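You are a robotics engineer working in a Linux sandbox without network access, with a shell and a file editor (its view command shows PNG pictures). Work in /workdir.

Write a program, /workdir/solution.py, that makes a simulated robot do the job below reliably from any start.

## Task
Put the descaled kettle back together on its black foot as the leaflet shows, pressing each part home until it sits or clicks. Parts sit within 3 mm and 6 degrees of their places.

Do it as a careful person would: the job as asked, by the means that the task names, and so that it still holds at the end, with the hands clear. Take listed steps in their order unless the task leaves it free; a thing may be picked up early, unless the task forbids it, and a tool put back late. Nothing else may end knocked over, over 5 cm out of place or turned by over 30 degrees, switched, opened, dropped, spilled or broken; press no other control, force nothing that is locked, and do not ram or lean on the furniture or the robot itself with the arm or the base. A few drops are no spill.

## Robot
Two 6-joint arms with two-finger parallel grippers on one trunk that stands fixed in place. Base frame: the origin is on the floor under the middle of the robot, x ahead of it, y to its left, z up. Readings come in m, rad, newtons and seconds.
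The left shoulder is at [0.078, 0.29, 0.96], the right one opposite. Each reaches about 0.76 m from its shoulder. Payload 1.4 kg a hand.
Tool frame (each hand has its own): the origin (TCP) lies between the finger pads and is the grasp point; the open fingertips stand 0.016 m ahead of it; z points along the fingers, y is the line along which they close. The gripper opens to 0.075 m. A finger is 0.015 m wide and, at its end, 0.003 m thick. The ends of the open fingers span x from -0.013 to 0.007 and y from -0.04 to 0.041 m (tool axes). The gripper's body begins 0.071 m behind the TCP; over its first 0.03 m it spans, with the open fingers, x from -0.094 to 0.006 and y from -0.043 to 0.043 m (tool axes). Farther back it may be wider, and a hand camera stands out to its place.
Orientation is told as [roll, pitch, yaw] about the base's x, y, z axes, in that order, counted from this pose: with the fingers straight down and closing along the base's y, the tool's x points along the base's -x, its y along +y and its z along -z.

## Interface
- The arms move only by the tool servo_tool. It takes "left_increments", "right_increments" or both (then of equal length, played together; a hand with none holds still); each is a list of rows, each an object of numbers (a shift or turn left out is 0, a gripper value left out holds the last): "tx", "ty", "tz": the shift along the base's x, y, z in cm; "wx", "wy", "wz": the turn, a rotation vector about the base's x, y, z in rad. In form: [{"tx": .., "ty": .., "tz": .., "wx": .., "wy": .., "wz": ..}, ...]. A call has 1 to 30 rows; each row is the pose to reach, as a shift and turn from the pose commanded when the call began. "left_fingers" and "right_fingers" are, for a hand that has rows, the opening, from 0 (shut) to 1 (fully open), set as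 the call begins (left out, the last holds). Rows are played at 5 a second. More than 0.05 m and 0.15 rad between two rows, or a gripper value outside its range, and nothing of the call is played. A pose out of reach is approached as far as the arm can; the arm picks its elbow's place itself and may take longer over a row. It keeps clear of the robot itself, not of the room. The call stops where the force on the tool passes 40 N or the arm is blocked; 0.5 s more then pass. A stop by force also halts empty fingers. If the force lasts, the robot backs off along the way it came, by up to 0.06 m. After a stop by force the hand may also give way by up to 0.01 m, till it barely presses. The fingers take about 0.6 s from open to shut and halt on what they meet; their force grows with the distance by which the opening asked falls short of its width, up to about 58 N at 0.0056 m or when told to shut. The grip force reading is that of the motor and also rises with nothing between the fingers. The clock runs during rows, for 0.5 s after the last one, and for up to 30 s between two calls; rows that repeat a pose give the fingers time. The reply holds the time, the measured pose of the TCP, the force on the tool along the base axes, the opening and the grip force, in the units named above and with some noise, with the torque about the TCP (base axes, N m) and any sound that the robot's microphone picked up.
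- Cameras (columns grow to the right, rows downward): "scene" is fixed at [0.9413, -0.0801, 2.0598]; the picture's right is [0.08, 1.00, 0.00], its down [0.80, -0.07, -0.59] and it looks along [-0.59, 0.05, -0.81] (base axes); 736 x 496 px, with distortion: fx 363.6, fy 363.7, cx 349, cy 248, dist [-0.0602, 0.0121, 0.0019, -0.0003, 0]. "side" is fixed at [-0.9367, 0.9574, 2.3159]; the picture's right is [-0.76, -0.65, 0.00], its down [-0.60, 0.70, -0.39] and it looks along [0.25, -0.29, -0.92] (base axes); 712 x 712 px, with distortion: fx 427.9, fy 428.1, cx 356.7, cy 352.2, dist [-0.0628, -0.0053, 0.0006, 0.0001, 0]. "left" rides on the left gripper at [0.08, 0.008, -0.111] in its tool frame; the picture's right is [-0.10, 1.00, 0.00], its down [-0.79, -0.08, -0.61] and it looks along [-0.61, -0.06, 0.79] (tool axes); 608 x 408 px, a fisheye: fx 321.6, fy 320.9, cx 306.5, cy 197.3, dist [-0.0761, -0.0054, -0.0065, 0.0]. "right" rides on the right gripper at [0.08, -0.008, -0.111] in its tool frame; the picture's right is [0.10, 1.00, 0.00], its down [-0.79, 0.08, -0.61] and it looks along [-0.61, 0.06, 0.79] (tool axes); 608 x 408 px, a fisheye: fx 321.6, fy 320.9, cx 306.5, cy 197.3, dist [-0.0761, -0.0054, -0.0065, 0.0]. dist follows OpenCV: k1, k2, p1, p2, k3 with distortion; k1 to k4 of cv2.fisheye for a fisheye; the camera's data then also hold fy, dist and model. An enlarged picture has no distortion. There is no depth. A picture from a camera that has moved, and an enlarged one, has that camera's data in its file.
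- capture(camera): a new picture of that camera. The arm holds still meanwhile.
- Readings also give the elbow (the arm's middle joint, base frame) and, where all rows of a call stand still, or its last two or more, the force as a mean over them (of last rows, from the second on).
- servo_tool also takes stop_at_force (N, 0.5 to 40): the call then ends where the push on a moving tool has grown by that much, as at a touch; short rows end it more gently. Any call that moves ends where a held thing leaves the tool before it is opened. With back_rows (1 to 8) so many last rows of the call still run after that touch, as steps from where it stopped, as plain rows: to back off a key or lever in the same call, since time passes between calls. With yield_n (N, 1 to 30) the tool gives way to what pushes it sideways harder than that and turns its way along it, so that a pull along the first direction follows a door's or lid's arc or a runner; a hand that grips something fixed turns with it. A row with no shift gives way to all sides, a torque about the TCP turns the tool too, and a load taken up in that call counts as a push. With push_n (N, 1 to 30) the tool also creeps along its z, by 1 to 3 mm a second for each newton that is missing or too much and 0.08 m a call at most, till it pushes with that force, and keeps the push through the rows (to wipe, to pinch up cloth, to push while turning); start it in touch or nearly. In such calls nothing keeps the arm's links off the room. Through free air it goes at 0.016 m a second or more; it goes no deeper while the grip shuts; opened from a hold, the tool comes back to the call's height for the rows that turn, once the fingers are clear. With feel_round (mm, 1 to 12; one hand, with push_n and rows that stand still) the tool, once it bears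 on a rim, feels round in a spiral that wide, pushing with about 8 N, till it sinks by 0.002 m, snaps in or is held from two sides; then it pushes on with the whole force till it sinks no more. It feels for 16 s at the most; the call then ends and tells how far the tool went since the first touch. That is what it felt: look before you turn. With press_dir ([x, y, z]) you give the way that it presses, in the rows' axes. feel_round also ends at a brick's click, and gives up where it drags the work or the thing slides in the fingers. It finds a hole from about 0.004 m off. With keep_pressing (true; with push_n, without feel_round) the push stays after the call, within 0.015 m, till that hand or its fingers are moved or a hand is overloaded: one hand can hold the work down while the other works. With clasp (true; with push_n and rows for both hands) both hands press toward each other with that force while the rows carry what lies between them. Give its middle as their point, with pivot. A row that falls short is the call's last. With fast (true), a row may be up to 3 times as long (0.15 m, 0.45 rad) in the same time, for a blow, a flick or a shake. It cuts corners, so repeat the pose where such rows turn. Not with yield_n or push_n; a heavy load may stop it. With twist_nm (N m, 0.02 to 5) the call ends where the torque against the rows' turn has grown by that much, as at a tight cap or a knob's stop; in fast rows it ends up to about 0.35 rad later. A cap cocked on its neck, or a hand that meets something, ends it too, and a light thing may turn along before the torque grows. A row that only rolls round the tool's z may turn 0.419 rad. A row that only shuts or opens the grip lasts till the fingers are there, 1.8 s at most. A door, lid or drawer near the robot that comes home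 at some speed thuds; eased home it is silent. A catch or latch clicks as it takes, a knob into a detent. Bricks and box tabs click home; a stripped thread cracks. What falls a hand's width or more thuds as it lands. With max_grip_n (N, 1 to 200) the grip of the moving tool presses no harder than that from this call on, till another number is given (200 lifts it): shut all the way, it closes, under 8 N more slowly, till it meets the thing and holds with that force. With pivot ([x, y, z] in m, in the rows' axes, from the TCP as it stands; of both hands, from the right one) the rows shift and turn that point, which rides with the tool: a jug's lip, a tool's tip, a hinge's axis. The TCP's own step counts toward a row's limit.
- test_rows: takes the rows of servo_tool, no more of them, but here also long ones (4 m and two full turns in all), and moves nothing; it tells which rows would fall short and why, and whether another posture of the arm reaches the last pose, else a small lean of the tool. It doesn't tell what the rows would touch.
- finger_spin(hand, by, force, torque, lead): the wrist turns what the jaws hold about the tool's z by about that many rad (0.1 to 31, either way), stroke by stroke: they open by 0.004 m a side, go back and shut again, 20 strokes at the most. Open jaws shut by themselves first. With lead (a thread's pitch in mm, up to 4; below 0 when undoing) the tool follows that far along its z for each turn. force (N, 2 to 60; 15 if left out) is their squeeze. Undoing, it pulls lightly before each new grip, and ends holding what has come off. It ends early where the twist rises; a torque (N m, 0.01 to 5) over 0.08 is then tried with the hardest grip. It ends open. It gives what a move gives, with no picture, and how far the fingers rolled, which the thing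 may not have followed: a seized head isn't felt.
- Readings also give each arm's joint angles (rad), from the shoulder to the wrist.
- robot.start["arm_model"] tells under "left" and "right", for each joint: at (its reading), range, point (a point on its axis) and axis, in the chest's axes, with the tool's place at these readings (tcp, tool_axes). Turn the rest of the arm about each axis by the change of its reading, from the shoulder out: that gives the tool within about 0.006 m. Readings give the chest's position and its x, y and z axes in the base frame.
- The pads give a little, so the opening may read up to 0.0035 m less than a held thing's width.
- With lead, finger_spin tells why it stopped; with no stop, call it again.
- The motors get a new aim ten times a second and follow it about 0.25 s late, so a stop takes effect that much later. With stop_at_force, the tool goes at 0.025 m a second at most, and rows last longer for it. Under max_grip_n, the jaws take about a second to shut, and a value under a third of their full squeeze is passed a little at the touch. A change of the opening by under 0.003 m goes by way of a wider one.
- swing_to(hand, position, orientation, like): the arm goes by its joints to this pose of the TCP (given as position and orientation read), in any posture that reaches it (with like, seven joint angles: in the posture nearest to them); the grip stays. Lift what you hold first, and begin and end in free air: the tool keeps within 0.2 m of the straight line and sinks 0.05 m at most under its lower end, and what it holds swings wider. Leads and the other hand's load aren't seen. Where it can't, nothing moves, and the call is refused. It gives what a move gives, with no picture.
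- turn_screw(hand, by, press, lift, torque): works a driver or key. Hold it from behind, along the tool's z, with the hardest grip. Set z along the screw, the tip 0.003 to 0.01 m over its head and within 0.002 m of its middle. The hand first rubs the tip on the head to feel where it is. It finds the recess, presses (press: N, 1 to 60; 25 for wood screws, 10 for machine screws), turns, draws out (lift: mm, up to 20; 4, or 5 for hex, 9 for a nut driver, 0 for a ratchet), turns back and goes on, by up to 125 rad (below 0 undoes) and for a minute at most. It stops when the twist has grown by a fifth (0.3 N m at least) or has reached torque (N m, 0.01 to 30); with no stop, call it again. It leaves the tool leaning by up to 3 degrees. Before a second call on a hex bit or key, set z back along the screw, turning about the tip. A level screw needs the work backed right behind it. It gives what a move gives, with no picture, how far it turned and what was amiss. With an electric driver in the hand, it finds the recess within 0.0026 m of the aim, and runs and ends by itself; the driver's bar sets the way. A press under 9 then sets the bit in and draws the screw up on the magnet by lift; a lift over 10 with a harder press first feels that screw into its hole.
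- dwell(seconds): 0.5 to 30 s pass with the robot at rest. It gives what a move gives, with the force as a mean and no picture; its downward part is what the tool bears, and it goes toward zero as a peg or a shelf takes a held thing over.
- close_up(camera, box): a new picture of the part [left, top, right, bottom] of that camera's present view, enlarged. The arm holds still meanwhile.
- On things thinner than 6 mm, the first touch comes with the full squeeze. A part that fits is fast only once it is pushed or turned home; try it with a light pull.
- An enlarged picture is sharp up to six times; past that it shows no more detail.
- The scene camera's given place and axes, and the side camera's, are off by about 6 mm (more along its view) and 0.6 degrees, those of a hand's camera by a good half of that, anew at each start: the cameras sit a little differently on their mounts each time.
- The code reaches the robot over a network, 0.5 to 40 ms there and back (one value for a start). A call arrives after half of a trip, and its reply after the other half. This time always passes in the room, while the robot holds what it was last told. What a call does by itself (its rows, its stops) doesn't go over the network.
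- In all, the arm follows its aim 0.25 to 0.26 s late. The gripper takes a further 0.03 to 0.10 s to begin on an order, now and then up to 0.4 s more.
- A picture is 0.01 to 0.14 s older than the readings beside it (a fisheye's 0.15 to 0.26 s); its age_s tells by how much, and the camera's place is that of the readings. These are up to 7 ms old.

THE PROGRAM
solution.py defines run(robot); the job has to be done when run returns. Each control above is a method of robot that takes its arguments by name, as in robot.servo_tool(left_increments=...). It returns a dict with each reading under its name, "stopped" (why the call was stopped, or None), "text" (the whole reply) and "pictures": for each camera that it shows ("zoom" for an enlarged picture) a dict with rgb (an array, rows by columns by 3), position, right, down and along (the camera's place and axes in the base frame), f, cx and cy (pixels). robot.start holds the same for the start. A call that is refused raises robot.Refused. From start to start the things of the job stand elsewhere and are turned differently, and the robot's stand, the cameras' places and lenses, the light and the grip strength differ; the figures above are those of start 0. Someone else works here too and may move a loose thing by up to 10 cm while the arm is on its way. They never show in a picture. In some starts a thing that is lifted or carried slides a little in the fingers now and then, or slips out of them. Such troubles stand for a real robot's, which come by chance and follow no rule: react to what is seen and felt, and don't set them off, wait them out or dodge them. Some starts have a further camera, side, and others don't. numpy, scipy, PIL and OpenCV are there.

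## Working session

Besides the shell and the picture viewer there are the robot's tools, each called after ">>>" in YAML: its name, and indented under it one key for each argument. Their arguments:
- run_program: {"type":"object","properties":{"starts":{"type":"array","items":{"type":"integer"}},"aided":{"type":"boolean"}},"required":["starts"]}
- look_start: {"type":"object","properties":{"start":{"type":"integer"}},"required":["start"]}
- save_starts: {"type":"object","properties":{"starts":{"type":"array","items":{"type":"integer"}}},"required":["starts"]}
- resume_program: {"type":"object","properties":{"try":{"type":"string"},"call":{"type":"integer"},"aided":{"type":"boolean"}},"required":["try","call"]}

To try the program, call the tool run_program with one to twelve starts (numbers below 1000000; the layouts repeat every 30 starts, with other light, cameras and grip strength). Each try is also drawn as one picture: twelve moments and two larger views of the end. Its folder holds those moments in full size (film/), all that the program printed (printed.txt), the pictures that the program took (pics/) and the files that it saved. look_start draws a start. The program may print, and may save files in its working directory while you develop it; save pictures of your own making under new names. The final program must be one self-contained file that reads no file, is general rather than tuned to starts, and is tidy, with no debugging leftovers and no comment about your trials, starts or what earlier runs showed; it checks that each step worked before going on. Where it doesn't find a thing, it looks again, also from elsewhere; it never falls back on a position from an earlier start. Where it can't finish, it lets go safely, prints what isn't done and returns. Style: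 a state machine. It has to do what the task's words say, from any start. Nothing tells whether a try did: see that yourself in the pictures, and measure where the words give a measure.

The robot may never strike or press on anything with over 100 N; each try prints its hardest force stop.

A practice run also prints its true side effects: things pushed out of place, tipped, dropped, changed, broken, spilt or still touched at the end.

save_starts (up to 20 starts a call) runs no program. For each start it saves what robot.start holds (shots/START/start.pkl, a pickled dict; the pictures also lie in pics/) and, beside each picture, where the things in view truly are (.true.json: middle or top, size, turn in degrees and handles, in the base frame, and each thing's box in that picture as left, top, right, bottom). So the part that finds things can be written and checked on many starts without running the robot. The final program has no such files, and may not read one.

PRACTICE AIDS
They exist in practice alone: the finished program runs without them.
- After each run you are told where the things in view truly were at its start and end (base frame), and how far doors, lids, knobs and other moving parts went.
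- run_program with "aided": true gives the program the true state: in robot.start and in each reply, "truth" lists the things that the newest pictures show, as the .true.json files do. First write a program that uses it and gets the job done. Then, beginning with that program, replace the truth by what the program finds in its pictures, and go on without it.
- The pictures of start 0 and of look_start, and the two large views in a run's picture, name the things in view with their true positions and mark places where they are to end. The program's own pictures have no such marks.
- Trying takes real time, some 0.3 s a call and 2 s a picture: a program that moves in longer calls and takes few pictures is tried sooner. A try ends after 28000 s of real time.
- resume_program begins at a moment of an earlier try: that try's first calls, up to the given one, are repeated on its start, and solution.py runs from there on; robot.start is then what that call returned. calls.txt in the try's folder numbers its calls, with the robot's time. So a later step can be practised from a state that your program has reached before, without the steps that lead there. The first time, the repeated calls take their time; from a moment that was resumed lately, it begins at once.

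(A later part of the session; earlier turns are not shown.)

```bash
cd /workdir; cp -r src bak/src_0555; cat src/a_base.py src/g_arm.py
```

```text
import copy
import itertools
import math
import re
from collections import Counter, namedtuple
from contextlib import contextmanager
from enum import Enum, auto

import cv2
import numpy as np
from scipy import linalg, ndimage
from scipy.spatial import ConvexHull, cKDTree
from scipy.spatial.transform import Rotation

MM = 1e-3
DEG = math.pi / 180
EX, EY, EZ = np.eye(3)
FINGERS_DOWN = np.diag([-1.0, 1.0, -1.0])
TABLE_TOP = 0.74
WIDEST, EMPTY = 0.075, 0.0015


class Setback(Exception):
    """A step did not go as meant: the job has to look again and plan anew."""


class Crowded(Setback):
    """The arms are too near to each other."""


class Awkward(Setback):
    """The chosen grasp does not serve."""


class Missing(Setback):
    """A whole search has not turned up a part."""


class Lost(Setback):
    """A part is not where it was believed to be."""

    def __init__(self, part):
        super().__init__(f"the {part.name} is not where it was thought to be")
        self.part = part


# ---------------------------------------------------------------- geometry

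def unit(v):
    v = np.asarray(v, float)
    return v / (np.linalg.norm(v, axis=-1, keepdims=True) + 1e-15)


def norm(v):
    return float(np.linalg.norm(v))


def rot(vector):
    """Rotation matrix of a rotation vector."""
    return cv2.Rodrigues(np.asarray(vector, float).reshape(3, 1))[0]


def rotvec(matrix):
    return Rotation.from_matrix(matrix[..., :3, :3]).as_rotvec()


def pose(rotation=None, place=(0, 0, 0)):
    T = np.eye(4)
    if rotation is not None:
        T[:3, :3] = rotation
    T[:3, 3] = place
    return T


def inv(T):
    return pose(T[:3, :3].T, -T[:3, :3].T @ T[:3, 3])


def carry(T, points):
    return np.asarray(points, float) @ T[:3, :3].T + T[:3, 3]


def carry_each(poses, points):
    """The same points carried by each of many poses."""
    return points @ np.swapaxes(poses[..., :3, :3], -1, -2) + poses[..., None, :3, 3]


def shifted(T, shift):
    T = T.copy()
    T[..., :3, 3] += shift
    return T


def upright(x=0.0, y=0.0, z=0.0, yaw=0.0):
    return pose(rot(EZ * yaw), (x, y, z))


def heading(T):
    return math.atan2(T[1, 0], T[0, 0])


def turned(T, vector, about=None):
    """T turned by a rotation vector of the base frame about a point (its own origin by default)."""
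    about = T[:3, 3] if about is None else np.asarray(about)
    R = rot(vector)
    return pose(R @ T[:3, :3], about + R @ (T[:3, 3] - about))


def gap(A, B):
    """Shift and turn, in the base frame, that lead from pose A to pose B."""
    return B[:3, 3] - A[:3, 3], rotvec(B[:3, :3] @ A[:3, :3].T)


def blend(A, B, share):
    shift, turn = gap(A, B)
    return pose(rot(turn * share) @ A[:3, :3], A[:3, 3] + shift * share)


def swing(a, b):
    """The shortest rotation vector that takes direction a to direction b."""
    a, b = unit(a), unit(b)
    axis = np.cross(a, b)
    if norm(axis) < 1e-9 and a @ b < 0:
        return math.pi * unit(np.cross(a, EX if abs(a[0]) < 0.9 else EY))
    return unit(axis) * math.atan2(norm(axis), a @ b)


def wrap(angle):
    return (angle + math.pi) % (2 * math.pi) - math.pi


def skew(v):
    v = np.asarray(v, float)
    S = np.zeros(v.shape[:-1] + (3, 3))
    S[..., 2, 1], S[..., 0, 2], S[..., 1, 0] = v[..., 0], v[..., 1], v[..., 2]
    return S - np.swapaxes(S, -1, -2)


# -------------------------------------------------------------- kinematics

class Chain:
    """One arm: a yaw joint, three parallel pitch joints and a two-joint wrist."""

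    MOVING = [0, 1, 3, 4, 5, 6]
    MASSES = (0, 1.3, 1.0, 0.45, 0.4, 0.65)
    SQUARE = np.array([0, 0, 1, 1, 1, 0]) * math.pi / 2

    def __init__(self, model, chest):
        self.limits = np.array(model["range"], float)[self.MOVING]
        self.points = np.array(model["point"], float)[self.MOVING] + chest
        self.axes = unit(np.array(model["axis"], float)[self.MOVING])
        self.zero = np.array(model["at"], float)[self.MOVING]
        self.tool = pose(rot(rotvec(np.array(model["tool_axes"], float).T)), np.array(model["tcp"]) + chest)
        self.tool, self.points, axes = self.forward(self.SQUARE)
        self.tool[:3, :3] = FINGERS_DOWN
        self.axes, self.zero = np.round(axes), self.SQUARE
        self.signs = self.axes.sum(1)
        self.wrist = np.array([self.points[5, 0], self.points[5, 1], self.points[4, 2]])

    def forward(self, q):
        """Pose of the tool, and a point on and the direction of each joint's axis (q of any leading shape)."""
        angles = (q - self.zero)[..., None, None]
        K = skew(self.axes)
        steps = np.tile(np.eye(4), angles.shape)
        steps[..., :3, :3] += np.sin(angles) * K + (1 - np.cos(angles)) * (K @ K)
        steps[..., :3, 3] = self.points - (steps[..., :3, :3] @ self.points[..., None])[..., 0]
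        for joint in range(1, 6):
            steps[..., joint, :, :] = steps[..., joint - 1, :, :] @ steps[..., joint, :, :]
        points = (steps[..., :3, :3] @ self.points[..., None])[..., 0] + steps[..., :3, 3]
        return steps[..., 5, :, :] @ self.tool, points, (steps[..., :3, :3] @ self.axes[..., None])[..., 0]

    def jacobian(self, q, point):
        """How a point of the tool shifts and the tool turns with each joint."""
        T, points, axes = self.forward(q)
        return np.vstack([np.cross(axes, carry(T, point) - points).T, axes.T])

    def sag_torques(self, q):
        """About what the arm's own weight puts on each joint, in N m."""
        T, points, axes = self.forward(q)
        centres = np.array([points[0], (points[1] + points[2]) / 2, (points[2] + points[3]) / 2,
                            (points[3] + points[4]) / 2, points[5], carry(T, (-0.04, 0, -0.09))])
        moments = np.cross(centres - points[:, None], -9.81 * np.outer(self.MASSES, EZ))
        return np.triu((moments * axes[:, None]).sum(2)).sum(1)

    def solve(self, T, offsets=0.0):
        """Joint angles for tool poses (any leading shape), and how far they stay from the limits."""
        R = T[..., :3, :3]
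        wrist = T[..., :3, 3] + R @ carry(inv(self.tool), self.wrist) - self.points[0]
        yaw = np.arctan2(wrist[..., 1], wrist[..., 0])
        c, s = np.cos(yaw)[..., None], np.sin(yaw)[..., None]
        out, side, up = c * R[..., 0, :] + s * R[..., 1, :], c * R[..., 1, :] - s * R[..., 0, :], R[..., 2, :]
        lean = np.arcsin(np.clip(side[..., 2], -1, 1))
        pitch = np.arctan2(-out[..., 2], -up[..., 2])
        roll = np.arctan2(-side[..., 0], side[..., 1])
        drop = self.points[3, 2] - self.wrist[2]
        shoulder, upper, fore = np.diff(self.points[:4], axis=0)[:, [0, 2]]
        r = np.hypot(wrist[..., 0], wrist[..., 1]) + drop * np.sin(pitch) - shoulder[0]
        h = wrist[..., 2] + drop * np.cos(pitch) - shoulder[1]
        a, b = norm(upper), norm(fore)
        cosine = (r * r + h * h - a * a - b * b) / (2 * a * b)
        bend = np.arccos(np.clip(cosine, -1, 1))
        first = np.arctan2(r, h) - np.arctan2(b * np.sin(bend), a + b * np.cos(bend))
        second = bend - math.atan2(*fore)
        q = self.zero + self.signs * np.stack([yaw, first, second, pitch - first - second, lean, roll], -1) - offsets
        margin = np.minimum(q - self.limits[:, 0], self.limits[:, 1] - q).min(-1)
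        return q, np.minimum(margin, 0.7 * (bend - 0.35) - np.maximum(cosine - 1, 0))


# -------------------------------------------------------------------- arms

def finger_balls():
    """Spheres (x, y, z, radius) that fill one finger; the ones farther back are padded."""
    balls, z = [], 14.5
    while z > -66:
        back, inner, outer = (np.interp(-z, -FINGER[:, 0], FINGER[:, k]) for k in (1, 2, 3))
        radius = (outer - inner) / 2
        back = min(back, -7) if z > -48 else -90
        for x in np.linspace(back + radius, FINGER_FRONT - radius, round((FINGER_FRONT - back) / radius / 1.8)):
            balls.append((x, outer - radius, z, radius + max(0, -z - 10) * 0.06))
        z -= 1.5 * radius
    return np.array(balls) * MM


FINGER_BALLS = finger_balls()
PALM_BALLS = np.array([(x, y, -77, 19) for x in (-77, -55, -33, -11) for y in (-32, -11, 11, 32)]
                      + [(-44, 0, z, 38) for z in (-105, -135, -165, -200)]
                      + [(80, 0, -114, 25), (55, 0, -105, 14), (35, 0, -100, 14), (10, 0, -95, 16)]) * MM


def hand_balls(width):
    finger = FINGER_BALLS + (0, width / 2, 0, 0)
    return np.vstack([finger, finger * (1, -1, 1, 1), PALM_BALLS])


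def eased(length, pace):
    """Shares of a way for each row, at no more than a pace: a soft start and a softer end."""
    count = math.ceil(1.75 * length / pace) + 3
    left = 1 - np.arange(1, count + 1) / count
    return 1 - left ** 3 * (4 - 3 * left)


class Lag:
    """How far each joint stays behind its aim: a steady part, and friction against its last move."""

    FRICTION = np.array([4, 14, 6, 3, 5, 6]) * 1e-3

    def __init__(self):
        self.values = np.column_stack([np.zeros(6), self.FRICTION])
        self.covariance = np.zeros((6, 2, 2))
        self.forget(4)

    def forget(self, amount):
        self.covariance += amount * np.array([np.diag([0.003, 0.07 * friction]) ** 2 for friction in self.FRICTION])

    def expect(self, way):
        return self.values[:, 0] + way * self.values[:, 1]

    def learn(self, way, lag, noise):
        for joint in np.flatnonzero(way):
            row, P = np.array([1, way[joint]]), self.covariance[joint]
            surprise = lag[joint] - row @ self.values[joint]
            P[0, 0] += max(0, abs(surprise) - 3.5 * noise[joint]) ** 2
            gain = P @ row / (row @ P @ row + noise[joint] ** 2)
            self.values[joint] += gain * surprise
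            P -= np.outer(gain, row @ P)


class Arm:
    """One arm: where it truly is, and how to move it despite friction and play.

    Joint angles are the true ones unless they are called read.
    """

    # How far off the arm's base (shift, turn) and its joints' zeros may be.
    DOUBTS = np.r_[np.array([8, 5, 5]) * MM, np.array([0.2, 0.9, 0.1, 0.4, 0.5, 0.6, 2.2, 1.6, 2.2]) * DEG]
    FLEX = np.array([0, 0.045, 0.07, 0.16, 0, 0]) * DEG
    PLAY = 0.16 * DEG
    SLOP = doubt(2, 0.35)
    STIFFNESS = np.array([65, 65, 65, 22, 9, 9.0])
    # Sets of joints with which a small correction can be made, and how unsteady each joint is (m).
    TEAMS = np.array(list(itertools.product((False, True), repeat=6)))[1:]
    UNSTEADY = np.array([0.4, 0.7, 0.6, 0.35, 0.3, 0.15]) * MM

    def __init__(self, robot, name):
        self.robot, self.name, self.heard = robot, name, Counter()
        self.side = 1 if name == "left" else -1
        start = robot.start
        self.chain = Chain(start["arm_model"][name], np.array(start["chest position"]))
        self.errors = np.zeros(len(self.DOUBTS))
        self.aim = self._read_pose(start)
        self.lens, self.white = Lens(start["pictures"][name]), np.full(3, 140)
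        self.flange = Frame(np.eye(4))
        self.tool = Frame(np.eye(4), self.flange, self.SLOP)
        self.camera = Frame(inv(self.aim) @ given_pose(start["pictures"][name]), self.tool, doubt(3.5, 0.25))
        self.fingers = [Frame(np.eye(4), self.tool, shape=finger_shape(side)) for side in (1, -1)]
        self.hand = self.fingers + [Frame(np.eye(4), self.tool, shape=palm_shape())]
        self.read_joints = self.chain.solve(self.aim)[0]
        self.trail, self.lag = np.zeros(6), Lag()
        self.held, self.adrift = None, False
        self.note(start)

    def _call(self, control, **arguments):
        reply = getattr(self.robot, control)(**arguments)
        for sounds in re.findall("heard: (.*)", reply["text"]):
            self.heard.update(re.findall("[a-z]+", sounds))
        return reply

    def _read_pose(self, reply):
        turn = Rotation.from_euler("xyz", reply[self.name + "_orientation"]).as_matrix()
        return pose(turn @ FINGERS_DOWN, reply[self.name + "_position"])

    def base(self, errors):
        return shifted(turned(np.eye(4), errors[3:6], self.chain.points[0]), errors[:3])

    def give(self, q, trail):
        """How far flex and play take each joint beyond its reading."""
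        torques = self.chain.sag_torques(q)
        load = np.tanh(torques / 0.1)
        return self.FLEX * torques + self.PLAY * (load + (1 - np.abs(load)) * trail)

    def pose_with(self, joints, errors):
        """The tool's pose for joint angles that lack only the errors of their zeros."""
        return self.base(errors) @ self.chain.forward(joints + errors[6:])[0]

    def pose_at(self, q):
        return self.pose_with(q - self.errors[6:], self.errors)

    def solve(self, T):
        q, margin = self.chain.solve(inv(self.base(self.errors)) @ T, self.errors[6:])
        return q + self.errors[6:], margin

    def within_limits(self, q):
        return np.clip(q, *(self.chain.limits + self.errors[6:, None] + (0.03, -0.03)).T)

    def displaced(self, q, shift):
        """Joint angles with the tool shifted, and turned no more than its reach demands."""
        T = shifted(self.pose_at(q), shift)
        across = np.cross(unit((T[:3, 3] - self.chain.points[0]) * (1, 1, 0)), EZ)
        pitches = np.array([0, 5, -5, 10, -10, 15, 20, -20, 25, 30, 40, 50, 60, 75]) * DEG
        choices, margins = self.solve(np.array([turned(T, across * pitch) for pitch in pitches]))
        return self.within_limits(choices[np.minimum(margins, 0.06).argmax()]) if norm(shift) else q

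    def distance(self, start, end):
        """How long a move by the joints is at its fastest stretch, with turns counted as lengths."""
        poses = self.pose_at(np.linspace(start, end, 9))
        turns = rotvec(poses[1:, :3, :3] @ np.swapaxes(poses[:-1, :3, :3], 1, 2))
        return 8 * np.linalg.norm([np.diff(poses[:, :3, 3], axis=0), 0.33 * turns], axis=2).max()

    def note(self, reply):
        """Take in the readings of a reply; the tool's pose is read more finely than the joints are."""
        joints = self.chain.solve(self._read_pose(reply))[0]
        step = joints - self.read_joints
        self.trail = np.clip(self.trail - step / self.PLAY, -1, 1)
        self.reply, self.read_joints = reply, joints
        self.q = joints + self.errors[6:] + self.give(joints, self.trail)
        self.flange.local = self.pose_at(self.q)
        kept = math.exp(-norm(step) / 2)
        self.tool.local = blend(np.eye(4), self.tool.local, kept)
        self.tool.covariance = 0.92 * kept ** 2 * (self.tool.covariance - self.SLOP) + self.SLOP
        self.width = reply[self.name + "_gripper_width"]
        self.force = np.array(reply[self.name + "_contact_force"])
        for finger, side in zip(self.fingers, (1, -1)):
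            finger.local = upright(y=side * self.width / 2)

    def balls(self, q, extra):
        """Centres and radii of spheres about the arm's links and of extra ones that ride with the tool."""
        T, points, _ = self.chain.forward(q)
        base = self.base(self.errors)
        shares = np.array([(0, 2, 1, 0, 0, 0), (0, 1, 2, 0, 0, 0), (0, 0, 3, 0, 0, 0), (0, 0, 2.25, 0.75, 0, 0),
                           (0, 0, 1.5, 1.5, 0, 0), (0, 0, 0.75, 2.25, 0, 0), (0, 0, 0, 3, 0, 0), (0, 0, 0, 0, 0, 3)]) / 3
        centres = np.concatenate([carry_each(base @ T, extra[:, :3]), carry(base, shares @ points)], -2)
        return centres, np.r_[extra[:, 3], 0.06, 0.06, 0.06, 0.07, 0.065, 0.06, 0.05, 0.075]

    def _play(self, aims, width=None, **options):
        """Send commanded poses as rows."""
        if width is not None:
            options[self.name + "_fingers"] = float(np.clip(width / WIDEST, 0, 1))
        for first in range(0, len(aims), 30):
            steps = [gap(self.aim, aim) for aim in aims[first:first + 30]]
            rows = [dict(zip(("tx", "ty", "tz", "wx", "wy", "wz"), np.r_[shift * 100, turn].round(5).tolist())) for shift, turn in steps]
            reply = self._call("servo_tool", **{self.name + "_increments": rows}, **options)
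            self.note(reply)
            self.aim = aims[first + len(rows) - 1]
            if reply["stopped"] or "out of reach" in reply["text"]:
                self.aim, self.adrift = self._read_pose(reply), True
            if reply["stopped"]:
                raise Setback(f"the {self.name} arm was stopped: {reply['stopped']}")
            if "meet the other arm" in reply["text"]:
                raise Crowded(f"the {self.name} arm is hindered by the other")

    def lead(self, q, force, point):
        """How far beyond their places the joints must aim to bring a force to bear at a point of the tool."""
        T, points, axes = self.chain.forward(q)
        return np.cross(axes, carry(T, point) - points) @ force / self.STIFFNESS

    def follow(self, path, width=None, leads=None):
        """Go through joint angles, aiming ahead by their lag. Further leads mean that the hand is in touch."""
        aims, way, trail, first = [], np.zeros(6), self.trail, self.read_joints
        for before, q, lead in zip([self.q, *path], path, np.broadcast_to(0.0 if leads is None else leads, np.shape(path))):
            way = np.clip(way + (q - before) / 8e-4, -1, 1)
            trail = np.where(np.abs(way) > 0.6, -np.sign(way), trail)
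            read = q - self.errors[6:] - self.give(q - self.errors[6:], trail) + self.lag.expect(way)
            if self.held:
                lead = lead + self.lead(q, EZ * self.held.kind.weight, carry(self.held.local, self.held.kind.centre))
            aims.append(self.chain.forward(read + lead)[0])
        shift, turn = gap(self.aim, aims[0])
        count = math.ceil(max(norm(shift) / 0.045, norm(turn) / 0.14))
        self._play([blend(self.aim, aims[0], k / count) for k in range(1, count)] + aims + aims[-1:], width)
        moved = self.read_joints - first
        self.lag.forget(0.02 + min(norm(moved), 1))
        if leads is None and not self.adrift:
            noise = np.hypot(0.002, 0.9 * MM * np.linalg.norm(np.linalg.pinv(self.chain.jacobian(self.q, np.zeros(3)))[:, :3], axis=1))
            self.lag.learn(np.where(np.abs(way) > 0.9, way, np.sign(moved) * (np.abs(moved) > 2 * noise)), read - self.read_joints, noise)
        else:
            self.tool.covariance = self.SLOP

    def line_to(self, T, pace):
        """Joint angles that take the tool along a straight line."""
        start, end = self.flange.T, T @ inv(self.tool.local)
        shift, turn = gap(start, end)
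        path, margins = self.solve(np.array([blend(start, end, share) for share in eased(max(norm(shift), 0.2 * norm(turn)), pace)]))
        if margins[-1] < -0.15:
            raise Setback(f"the {self.name} arm cannot reach that far")
        return self.within_limits(path)

    def glide(self, T, pace=0.01, width=None):
        self.follow(self.line_to(T, pace), width)

    def bear(self, T, force, point, pace=3 * MM):
        """Go to a pose in touch with something, pushing with a force at a point of the tool as the way ends."""
        path = self.line_to(T, pace)
        self.follow(path, leads=np.outer(np.linspace(0, 1, len(path)), self.lead(path[-1], force, point)))

    def sway(self, T, point):
        """Lean lightly on something and push to all sides in turn, so that a peg caught in the mouth of its hole slips in."""
        path = self.line_to(T, 3 * MM)
        pushes = spokes(np.arange(20) * math.pi / 4) * np.interp(range(20), (0, 3, 16, 19), (0.7, 2, 2, 0))[:, None]
        leads = [self.lead(path[-1], push - 1.8 * EZ, point) for push in np.vstack([np.zeros((len(path), 3)), pushes])]
        self.follow(np.vstack([path, path[[-1] * len(pushes)]]), leads=np.array(leads))

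    def touch_down(self, T):
        """Sink toward a pose in short steps, until the hand stays behind."""
        height = self.tool.T[2, 3] - T[2, 3]
        for rest in np.linspace(height, 0, 2 + int(height / 0.006))[1:]:
            self.follow(self.line_to(shifted(T, EZ * rest), 0.01)[-1:], leads=0.0)
            if self.tool.T[2, 3] - T[2, 3] > rest + 4 * MM:
                break

    def withdraw(self, shift):
        """Move out of touch."""
        self.follow(self.line_to(shifted(self.tool.T, shift), 6 * MM), leads=0.0)

    def settle(self, T, slack, point=(0, 0, 0)):
        """Correct, with as few joints as will do, until a point of the tool is within a slack of where a
        pose would have it: sideways and in height (mm), and in tilt and heading (degrees)."""
        slack = np.take(slack, [0, 0, 1, 2, 2, 3]) * np.repeat([MM, DEG], 3)
        for attempt in range(8):
            miss = np.r_[carry(T, point) - carry(self.tool.T, point), gap(self.tool.T, T)[1]] / slack
            if max(norm(miss[:2]), *np.abs(miss[2:])) < 1 + 0.06 * attempt:
                break
            if norm((miss * slack)[:3]) > 5 * MM or norm((miss * slack)[3:]) > 3 * DEG:
                self.glide(T, 6 * MM)
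                continue
            J = self.chain.jacobian(self.q, point) / slack[:, None]
            steps = [np.linalg.lstsq(np.vstack([J * team, 60 * np.eye(6)]), np.r_[miss, np.zeros(6)])[0] for team in self.TEAMS]
            costs = [norm(miss - J @ step) ** 2 + norm(self.UNSTEADY[team] / 1.5 / slack[0]) ** 2 for step, team in zip(steps, self.TEAMS)]
            self.follow(self.q + np.outer(eased(MM, 1), steps[np.argmin(costs)]))

    def sweep(self, corners, width=None):
        """Move by the joints through some postures, easing in and out of each."""
        pace = 0.036 if self.held else 0.044
        self.follow(np.vstack([start + np.outer(eased(self.distance(start, end), pace), end - start)
                               for start, end in zip([self.q, *corners], corners)]), width)
        if self.adrift:
            self.anchor()

    def anchor(self):
        """Make sure of the commanded pose, from which rows count, after a row has fallen short."""
        reading = {key: self.reply[f"{self.name}_{key}"] for key in ("position", "orientation")}
        aim = self._read_pose(self.reply)
        try:
            self.note(self._call("swing_to", hand=self.name, like=self.reply[self.name + "_joint angles"], **reading))
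        except self.robot.Refused:
            return
        self.aim, self.adrift = aim, False

    def set_fingers(self, width, **options):
        self._play([self.aim] * 2, width, **options)

    def picture(self, points=None):
        """A new picture from the hand: the whole view, or enlarged about some points."""
        if points is None:
            return Picture(self._call("capture", camera=self.name)["pictures"][self.name], self.camera, self.white)
        pixels = np.clip(self.lens.pixels(carry(inv(self.camera.T), points)), 0, self.lens.size - 1)
        half = np.clip(np.ptp(pixels, axis=0).max() / 2, 50, self.lens.size[1] / 2 - 2)
        middle = np.clip((pixels.min(0) + pixels.max(0)) / 2, half, self.lens.size - 1 - half)
        box = [int(value) for value in (*(middle - half), *(middle + half))]
        return Picture(self._call("close_up", camera=self.name, box=box)["pictures"]["zoom"], self.camera, self.white)

    def posture(self, x, y, z, yaw=0, pitch=0, lean=0):
        """Joint angles for a tool pose told for the left arm, mirrored for the right (angles in degrees)."""
        place = np.array([x, self.side * y, z])
        out = unit((place - self.chain.points[0]) * (1, 1, 0))
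        turn = rot(np.cross(out, EZ) * pitch * DEG) @ rot(out * self.side * lean * DEG) @ rot(EZ * self.side * yaw * DEG)
        return self.within_limits(self.solve(pose(turn @ FINGERS_DOWN, place))[0])

    @property
    def parked(self):
        return self.posture(0.2, 0.36, 1.08, 23, 40)
```

```bash
cd /workdir; cat src/h_bench.py src/o_job.py
```

```text
# ------------------------------------------------------------ the workplace

ZONE = np.array([(0.16, 0.78), (-0.72, 0.68)])
# Front and top (mm) of the slab that carries the arms.
STAND = (170, 860)


class Part(Frame):
    def __init__(self, name, kind, host, seat):
        super().__init__(np.eye(4), None, doubt((2, 2, 0.3), (0.1, 0.1, 1.5)), kind.shape)
        self.name, self.kind, self.host = name, kind, host
        self.seat = upright(*np.multiply(seat, MM)) if host else None
        self.known = self.pushed = self.seated = False
        self.spurned, self.last_sight = [], (np.zeros(3), 0.0)

    @property
    def goal(self):
        return self.host.T @ self.seat

    def goal_near(self, T):
        """Of the seated poses that look alike, the one nearest to T."""
        goal = self.goal
        R = goal[:3, :3].T @ T[:3, :3]
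        yaw, pitch = math.atan2(R[1, 0] - R[0, 1], R[0, 0] + R[1, 1]), 2 * math.pi / self.kind.turns
        return goal @ upright(yaw=yaw if self.kind.turns == Kind.ROUND else round(yaw / pitch) * pitch)

    def seat_near(self):
        """The same for where the part is, in its host's frame."""
        return inv(self.host.T) @ self.goal_near(self.T)

    def miss(self):
        """Shift and turn from the part's seat to where it is."""
        return gap(self.goal_near(self.T), self.T)

    def within(self, height, aside, degrees):
        """Whether the part is that near to its seat."""
        shift, turn = self.miss()
        return shift[2] < height and norm(shift[:2]) < aside and norm(turn) < degrees * DEG

    @property
    def entered(self):
        return self.host is not None and self.within(max(0.7 * self.kind.entry, self.kind.entry - 4 * MM), 4 * MM, 9)


class Bench:
    """What the robot believes about the table, the boards, the parts and its own arms."""

    # The room on the table and the leaflet's near left corner, from the middle of the board with the holders.
    ROOM = np.array([(-0.198, 0.31), (-0.285, 0.85)])
    LEAFLET_CORNER = np.array([0.235, 0.36])

    def __init__(self, robot):
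        self.robot = robot
        self.arms = [Arm(robot, name) for name in ("left", "right")]
        self.rack = Frame(np.eye(4), shape=board_shape(HOLDERS.values()))
        self.boards = [self.rack, Frame(np.eye(4), shape=board_shape())]
        self.stand = Frame(np.eye(4), shape=Shape(40).box("any", (-90, STAND[0]), (-460, 460), (780, STAND[1])).finish())
        kinds, named = make_kinds(), {}
        for name, kind, host, seat in LEAFLET:
            named[name] = Part(name, kinds[kind], named.get(host), seat)
        self.kinds, self.parts, self.foot = kinds, list(named.values()), named["foot"]
        self.site, self.elbow_room, self.catches_given_up = None, 0.022, 0

    @property
    def due(self):
        return next((part for part in self.parts if not part.seated), None)

    @property
    def known(self):
        return [part for part in self.parts if part.known and (self.foot.known or self.foot not in part.line())]

    @property
    def lying(self):
        return [part for part in self.known if not self.holder(part)]

    def open_catches(self, part=None):
        """How many catches of the seated parts, and of a further one, have not been heard to take, or have given way since."""
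        shut = sum(arm.heard["snap"] - arm.heard["pop"] for arm in self.arms) + self.catches_given_up
        return sum(each.kind.catch > 0 for each in self.parts if each.seated or each is part) - shut

    def holder(self, part):
        return next((arm for arm in self.arms if arm.tool in part.line()), None)

    def finals(self, site):
        """Each part's pose in the finished kettle, with the foot at a site unless it stands in place already."""
        poses = {}
        for part in self.parts:
            poses[part] = part.T if part.seated else poses[part.host] @ part.seat if part.host else site
        return poses

    def kettle_at(self, site):
        """Points on the finished kettle."""
        return np.vstack([carry(T, part.shape.skin[part.shape.skin_rank < 0.1]) for part, T in self.finals(site).items()])

    @property
    def fixtures(self):
        return self.boards + self.known

    @property
    def screens(self):
        return self.fixtures + [piece for arm in self.arms for piece in arm.hand] + [self.stand]

    def in_zone(self, points, margin=-0.004):
        """Which points lie over the part of the table where the job's things may be."""
        own = carry(inv(self.rack.T), points)[..., :2]
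        clear = (own[..., 0] < self.LEAFLET_CORNER[0] - 0.014 - margin) | (own[..., 1] > self.LEAFLET_CORNER[1] + margin)
        return clear & ((own > self.ROOM[:, 0] + margin) & (own < self.ROOM[:, 1] - margin)).all(-1)

    def other(self, arm):
        return self.arms[1 - self.arms.index(arm)]

    def ground(self, points, rim=0.0):
        """Height of the table, or of a board grown by a rim, under some points."""
        height = np.full(points.shape[:-1], TABLE_TOP)
        for board in self.boards:
            own = np.abs(carry(inv(board.T), points)[..., :2]) - np.array(BOARD[:2]) * MM
            height[own.max(-1) < rim] = TABLE_TOP + BOARD[2] * MM
        return height

    def lift_of(self, shape, T):
        """How far a body floats over what is under it."""
        points = carry(T, shape.skin)
        return float((points[:, 2] - self.ground(points, -1.5 * MM)).min())

    def rest_of(self, kind, T, degrees):
        """The pose in which a part lies still on a level top, if one is that near to T."""
        ups = np.array([(rest @ spin)[2, :3] for rest in kind.rests for spin in kind.spins])
        up = ups[np.argmax(ups @ T[2, :3])]
        if kind.turns == Kind.ROUND:
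            up = np.r_[unit(T[2, :2]) * norm(up[:2]), up[2]]
        if up @ T[2, :3] < math.cos(degrees * DEG):
            return None
        T = turned(T, swing(T[:3, :3] @ up, EZ), carry(T, kind.shape.middle))
        T = shifted(T, -EZ * self.lift_of(kind.shape, T))
        points = carry(T, kind.shape.skin)
        return T if points[:, 2].min() < self.ground(points.mean(0), 3 * MM) + MM else None


def colour_score(picture, body, screens):
    """How well a body's visible skin has its colours, and the share of it that is in view."""
    T, shape = body.T, body.shape
    index = shape.skin_from(carry(inv(T), picture.eye), 500)
    points = carry(T, shape.skin[index])
    seen = picture.open_to(points, [s for s in screens if s is not body])
    if seen.sum() < 3:
        return 0.0, 0.0
    colours = picture.sample(picture.pixels(points[seen])) / picture.white
    return float(likeness(colours, shape.skin_paint[index[seen]], picture.shade).mean()), float(seen.mean())


def verdict(pictures, body, screens):
    """From 0 to 1, how well pictures bear out a body's edges and colours."""
    total, weight, best_seen = 0.0, 1e-9, 0.0
    for picture in pictures:
        if picture.faces(body):
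            colour, seen = colour_score(picture, body, screens)
            length, found = Match(picture, body, screens, MM, 3).support()
            total, weight, best_seen = total + found * min(1.0, 0.15 + colour), weight + length, max(best_seen, seen)
    return total / weight * min(1.0, 0.4 + best_seen)


def settle_twins(pictures, part, screens):
    """Turn a part to a pose that looks much the same, if the details speak for that one."""
    screens, pictures = [screen for screen in screens if screen is not part], [picture for picture in pictures if picture.faces(part)]

    def promise(T):
        body, total = Frame(T, shape=part.shape), 0.0
        for picture in pictures:
            edges = picture.edges(part.middle, 3 * MM)
            agreement = edges.agreement(*outline_of(picture, [body], screens, 2 * edges.stride), np.zeros((1, 3)))[0]
            total += agreement * colour_score(picture, body, screens)[0]
        return total

    def evidence(body):
        matches, _ = fit(pictures, [body], screens, [body], (max(2, 0.06 * part.shape.radius / MM), 2, 1, 1), spacing=3)
        return sum(found - 0.3 * length for length, found in map(Match.support, matches)) * (1 + 0.05 * body.T[2, 2])

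    if part.kind.twins:
        poses = [part.T] + sorted(part.T @ part.kind.twins, key=promise)[-3:]
        bodies = [Frame(T, None, doubt(1, (1.5, 1.5, 3)), part.shape) for T in poses]
        best = max(bodies, key=evidence)
        if norm(gap(best.T, part.T)[1]) > 5 * DEG:
            part.hang(part.parent, best.T)


def at_height(picture, pixels, z):
    rays = picture.rays(pixels)
    return picture.eye + rays * (z - picture.eye[2]) / np.minimum(rays[..., 2:], -0.05)


def table_colour(pictures):
    """The table top's colour in a camera: the least red of what covers the work zone."""
    grid = np.array(list(itertools.product(np.arange(0.33, 0.63, 0.01), np.arange(-0.5, 0.5, 0.01), [TABLE_TOP])))
    pixels = [picture.pixels(grid) for picture in pictures]
    colours = np.vstack([picture.sample(at, 1)[picture.holds(at)] for picture, at in zip(pictures, pixels)])
    colours = colours[colours.sum(1) > np.percentile(colours.sum(1), 35)]
    return np.median(colours[np.argsort(colours[:, 0] / colours[:, 1])[:len(colours) // 2]], axis=0)


class Scan:
    """A picture laid out over the table, for finding parts whose places are not known."""

    STEP = 2 * MM
    HEIGHT = TABLE_TOP + 0.018

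    def __init__(self, bench, picture):
        self.bench, self.picture = bench, picture
        self.shadows = {}
        x, y = np.meshgrid(*(np.arange(*span, self.STEP) for span in ZONE), indexing="ij")
        grid = np.stack([x, y, np.full_like(x, self.HEIGHT)], -1)
        pixels = picture.pixels(grid)
        inside = picture.holds(pixels) & (np.linalg.norm(grid - picture.eye, axis=-1) < picture.lens.focal[0] / 650)
        window = (ndimage.find_objects(inside.astype(int)) or [np.s_[:3, :3]])[0]
        self.grid, self.inside = grid[window].astype(np.float32), inside[window]
        level = int(np.clip(math.log2(picture.scale(self.grid.mean((0, 1))) * self.STEP), 0, 4))
        self.colours = picture.sample(pixels[window], level) / picture.white
        self.covered = 1 - 0.95 * bareness(self.colours)
        logs, block = np.log(self.colours + 0.15), np.ones((3, 3), np.uint8)
        contrast = (cv2.dilate(logs, block) - cv2.erode(logs, block)).max(2)
        self.contrast = contrast ** 2 / (contrast ** 2 + 0.22 ** 2)

    def _shadow(self, body):
        """The cells that a known body accounts for."""
        T, shadow = self.shadows.get(id(body), (None, None))
        if T is None or np.abs(T - body.T).max() > 2e-3:
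            eye, grid = self.picture.eye, self.grid[::2, ::2].reshape(-1, 3).astype(float)
            depth = TABLE_TOP + (BOARD[2] + 1) * MM if body in self.bench.boards else TABLE_TOP - 5 * MM
            points = carry(inv(body.T), eye + (grid - eye) * (depth - eye[2]) / (self.HEIGHT - eye[2]))
            shadow = body.shape.hides(carry(inv(body.T), eye), points)
            if body in self.bench.boards:
                shadow |= np.abs((np.abs(points[:, :2]) / MM - BOARD[:2]).max(1)) < 3
            self.shadows[id(body)] = body.T, shadow
        return shadow

    def hunches(self, kind, count):
        """Places with a kind's colours and with edges that nothing known explains, likeliest first."""
        taken = np.any([self._shadow(body) for body in self.bench.fixtures + self.picture.blinds], axis=0)
        taken = taken.reshape(self.inside[::2, ::2].shape).repeat(2, 0).repeat(2, 1)[:len(self.grid), :self.grid.shape[1]]
        free = self.inside & ~ndimage.binary_dilation(taken) & self.bench.in_zone(self.grid)
        heat = likeness(self.colours, PAINT_NAMES.index(kind.paint)) * free
        if kind.paint == "copper":
            radii = np.hypot(*np.mgrid[-24:25, -24:25]) * self.STEP / MM
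            steel = likeness(self.colours, PAINT_NAMES.index("steel")) * free
            rings = [(heat * self.contrast, abs(radii - 29) < 3), (steel, abs(radii - 41) < 6), (steel, radii < 22)]
            heat = np.prod([cv2.filter2D(layer.astype(np.float32), -1, ring / ring.sum()) for layer, ring in rings], axis=0)
        else:
            heat *= self.covered * (0.1 + cv2.dilate(self.contrast * free, np.ones((3, 3))))
            heat = cv2.GaussianBlur(heat.astype(np.float32), (0, 0), 0.4 * kind.shape.radius / self.STEP)
        peaks = (heat == ndimage.maximum_filter(heat, int(1.4 * kind.shape.radius / self.STEP) | 1)) & (heat > 0.012)
        return self.grid[peaks][np.argsort(-heat[peaks])[:count]].astype(float)

    def examine(self, kind, point, rests):
        """The best pose of a kind near a point, and its verdict."""
        picture, shape, bench = self.picture, kind.shape, self.bench
        scale, edges = picture.scale(point), picture.edges(point, shape.radius / 12)
        guesses = []
        for rest in rests:
            turns = kind.turns if abs(rest[2, 2]) > 0.99 else 1
            point = at_height(picture, picture.pixels(point), bench.ground(point) + carry(rest, shape.middle)[2])
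            for yaw in np.arange(0, 360 / turns, 15) * DEG:
                T = upright(*point[:2], bench.ground(point), yaw) @ rest
                body = Frame(T, shape=shape)
                outline = outline_of(picture, [body], None, 2 * edges.stride)
                shift, worth = edges.slide(*outline, (shape.radius + 4 * MM) * scale)
                pixel, middle = picture.pixels(body.middle) + shift, body.middle
                rise = bench.ground(at_height(picture, pixel, middle[2])) - bench.ground(point)
                body.local = shifted(T, at_height(picture, pixel, middle[2] + rise) - middle)
                guesses.append((worth * (0.3 + 0.7 * colour_score(picture, body, [])[0]), body.T))
        guesses.sort(key=lambda guess: -guess[0])
        results = [(0.0, None)]
        for worth, T in guesses[:4]:
            if worth > max(0.12, 0.8 * guesses[0][0]):
                results.append(self._polish(kind, T))
        return max(results, key=lambda result: result[0])

    def _polish(self, kind, T):
        bench, reach = self.bench, max(2.5, 0.14 * kind.shape.radius / MM)
        uneven = np.ptp(bench.ground(carry(T, kind.shape.skin), 3 * MM) + bench.ground(carry(T, kind.shape.skin), -3 * MM)) > 0
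        tilt = 12 if uneven else 3
        pivot = Frame(pose(None, carry(T, kind.shape.middle)), None, doubt((8, 8, 3 if uneven else 1), (tilt, tilt, 12)))
        body = Frame(inv(pivot.T) @ T, pivot, shape=kind.shape)
        fit([self.picture], [body], bench.known, [pivot], (reach, 0.7 * reach, 0.4 * reach, 1.5, 1), spacing=3)
        return verdict([self.picture], body, bench.fixtures), body.T

    def find(self, kind, rests, count):
        """Verdicts and poses of what looks like a kind, best first."""
        results = []
        for point in self.hunches(kind, count):
            results.append(self.examine(kind, point, rests))
            if results[-1][0] > 0.72:
                break
        return sorted([result for result in results if result[0] > 0.25], key=lambda result: -result[0])

    def find_board(self, board, side):
        """Lay a board where the most wood is, on one side of the robot."""
        wood = np.where(self.inside, likeness(self.colours, PAINT_NAMES.index("wood")) - 0.3, 0).astype(np.float32)
        heat = cv2.blur(wood, tuple(round(2 * size * MM / self.STEP) for size in BOARD[1::-1]), borderType=cv2.BORDER_CONSTANT)
        x, y, _ = self.grid.reshape(-1, 3)[np.where(self.grid[..., 1] * side > 0, heat, -1).argmax()]
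        board.local, board.covariance = upright(x, y, TABLE_TOP), doubt((20, 20, 0.05), (0.02, 0.02, 4))
        matches, _ = fit([self.picture], [board], [], [board], (28, 20, 12, 8, 5, 3, 1.5))
        return score(matches)


# --------------------------------------------------------------------- job

class State(Enum):
    SURVEY = auto()
    CHOOSE = auto()
    TAKE = auto()
    SET_DOWN = auto()
    PUT_IN = auto()
    PRESS = auto()
    MEND = auto()
    NUDGE = auto()
    RECOVER = auto()
    SEEK = auto()
    INSPECT = auto()
    FINISH = auto()
    END = auto()


class Job:
    """The state machine. Each state is the method of its name, and returns the next one."""

    # How many setbacks, and how many moves in all, one step of the leaflet may take.
    MOST_SETBACKS, MOST_MOVES = 14, 36
    # How far from its seat a part may be in height, sideways and in degrees.
    HOME = (2.5 * MM, 2.5 * MM, 5)
    OUTER = "foot jug gauge handle switch cap lens lid knob".split()

    def __init__(self, robot):
        self.robot, self.bench = robot, Bench(robot)
        self.surveyor = Survey(self.bench)
        self.setbacks, self.moves, self.mended = Counter(), Counter(), []
        self.handling = self.watch = self.trouble = self.lost = None
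        self.final = self.surveyed = self.inspected = False

    def run(self, state=State.SURVEY):
        while state is not State.END:
            try:
                state = getattr(self, state.name.lower())()
            except (Setback, self.robot.Refused) as trouble:
                print(f"Setback: {trouble}.")
                self.trouble = trouble
                if state in (State.TAKE, State.SET_DOWN, State.PUT_IN):
                    self.handling.part.spurned += [self.handling.hold] * (3 if isinstance(trouble, Awkward) else 1)
                self.setbacks[self.bench.due] += 5 if isinstance(trouble, Missing) else 1
                state = State.RECOVER if self.setbacks[self.bench.due] < self.MOST_SETBACKS else State.FINISH

    def survey(self):
        self.surveyor.run()
        self.surveyed = True
        return State.CHOOSE

    def choose(self):
        bench, due = self.bench, self.bench.due
        if bench.open_catches() > 0 and not any(arm.held for arm in bench.arms):
            return State.MEND
        self.mended = []
        if due is None:
            return State.FINISH if self.inspected else State.INSPECT
        self.moves[due] += 1
        if self.moves[due] > self.MOST_MOVES:
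            return State.FINISH
        if not (due.known and bench.foot.known):
            return State.SEEK
        if bench.site is None:
            bench.site = choose_site(bench)
        if due.entered and not bench.holder(due):
            self.watch = None
            return State.PRESS
        if not any(arm.held for arm in bench.arms):
            Search(self.surveyor).check_table()
        part, plan = next_move(bench, due)
        if not plan.move and bench.holder(part):
            raise Lost(part)
        if not plan.move:
            return State.NUDGE
        self.handling, self.final = Handling(bench, part, plan.move), plan.final
        return State.TAKE

    def take(self):
        if not self.handling.arm.held:
            self.handling.take()
        return State.PUT_IN if self.final and self.bench.due.host else State.SET_DOWN

    def set_down(self):
        self.handling.set_down()
        if self.final:
            Search(self.surveyor).check_heading(self.bench.foot)
            shift, turn = gap(self.bench.site, self.bench.foot.T)
            self.bench.foot.seated = norm(shift) < 7 * MM and norm(turn) < 4 * DEG
        return State.CHOOSE

    def put_in(self):
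        self.handling.bring()
        self.handling.put_in()
        self.watch = self.handling.watch
        return State.PRESS

    def press(self):
        bench, part = self.bench, self.bench.due
        part.hang(part.host)
        Pressing(bench, part, self.watch).run()
        if not part.within(*self.HOME):
            raise Setback(f"the {part.name} does not go home")
        part.seated = True
        return State.CHOOSE

    def mend(self):
        """Press the parts whose catch may have given way, one after the other, beginning under the last one put in."""
        bench = self.bench
        seated = [part for part in bench.parts[::-1] if part.seated]
        suspects = [part for part in seated[0].line()[1:] + seated if part.kind.catch and part not in self.mended]
        if suspects:
            self.mended.append(suspects[0])
            Pressing(bench, suspects[0]).run(2)
        else:
            bench.catches_given_up += bench.open_catches()
        return State.CHOOSE

    def nudge(self):
        self.lost = self.bench.due
        nudge(self.bench, self.lost)
        return State.SEEK

    def recover(self):
        bench = self.bench
        if not self.surveyed:
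            return State.SURVEY
        if isinstance(self.trouble, Lost):
            self.lost = self.trouble.part
        if isinstance(self.trouble, Crowded):
            bench.elbow_room += 0.012
        for arm in bench.arms:
            if arm.held:
                arm.set_fingers(0.0)
            if arm.held and arm.width < EMPTY:
                self.lost, arm.held = arm.held, None
                self.lost.hang(None, shifted(self.lost.T, -EZ * bench.lift_of(self.lost.shape, self.lost.T)))
        for arm in bench.arms:
            if not arm.held:
                park(bench, arm)
        return State.SEEK if self.lost else State.CHOOSE

    def seek(self):
        bench = self.bench
        part, self.lost = self.lost or (bench.due if bench.foot.known else bench.foot), None
        if bench.holder(part):
            unload(bench, bench.holder(part))
        Search(self.surveyor).run(part)
        return State.CHOOSE

    def inspect(self):
        """Look at the finished kettle from two sides; what does not sit any more is due again."""
        bench = self.bench
        self.inspected = True
        outer = [part for part in bench.parts if part.kind.name in self.OUTER]
        for arm, sights in zip(bench.arms, ("switch", "gauge")):
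            park(bench, bench.other(arm))
            part = next(part for part in outer if part.kind.name == sights)
            take_vantage(bench, bench.other(arm), [bench.other(arm).tool.T], part, part.T)
            look = Look(bench, [arm], bench.kettle_at(bench.site))
            for part in outer:
                part.covariance = part.covariance + doubt(1, 1)
            look.fit(outer, outer)
            for part in outer[1:]:
                if colour_score(look.pictures[0], part, bench.screens)[1] > 0.4:
                    part.seated &= look.verdict(part) > Look.SEEN and part.within(*self.HOME)
        return State.CHOOSE

    def finish(self):
        bench = self.bench
        for arm in sorted(bench.arms * 2, key=lambda arm: bool(arm.held)):
            try:
                if arm.held:
                    unload(bench, arm)
                park(bench, arm)
            except (Setback, self.robot.Refused) as trouble:
                print(f"Setback: {trouble}.")
        left = [part.name for part in bench.parts if not part.seated]
        left += ["a catch that does not click"] * (bench.open_catches() + bench.catches_given_up > 0)
        print(f"Not done: {', '.join(left)}." if left else "The kettle is together.")
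        return State.END
```

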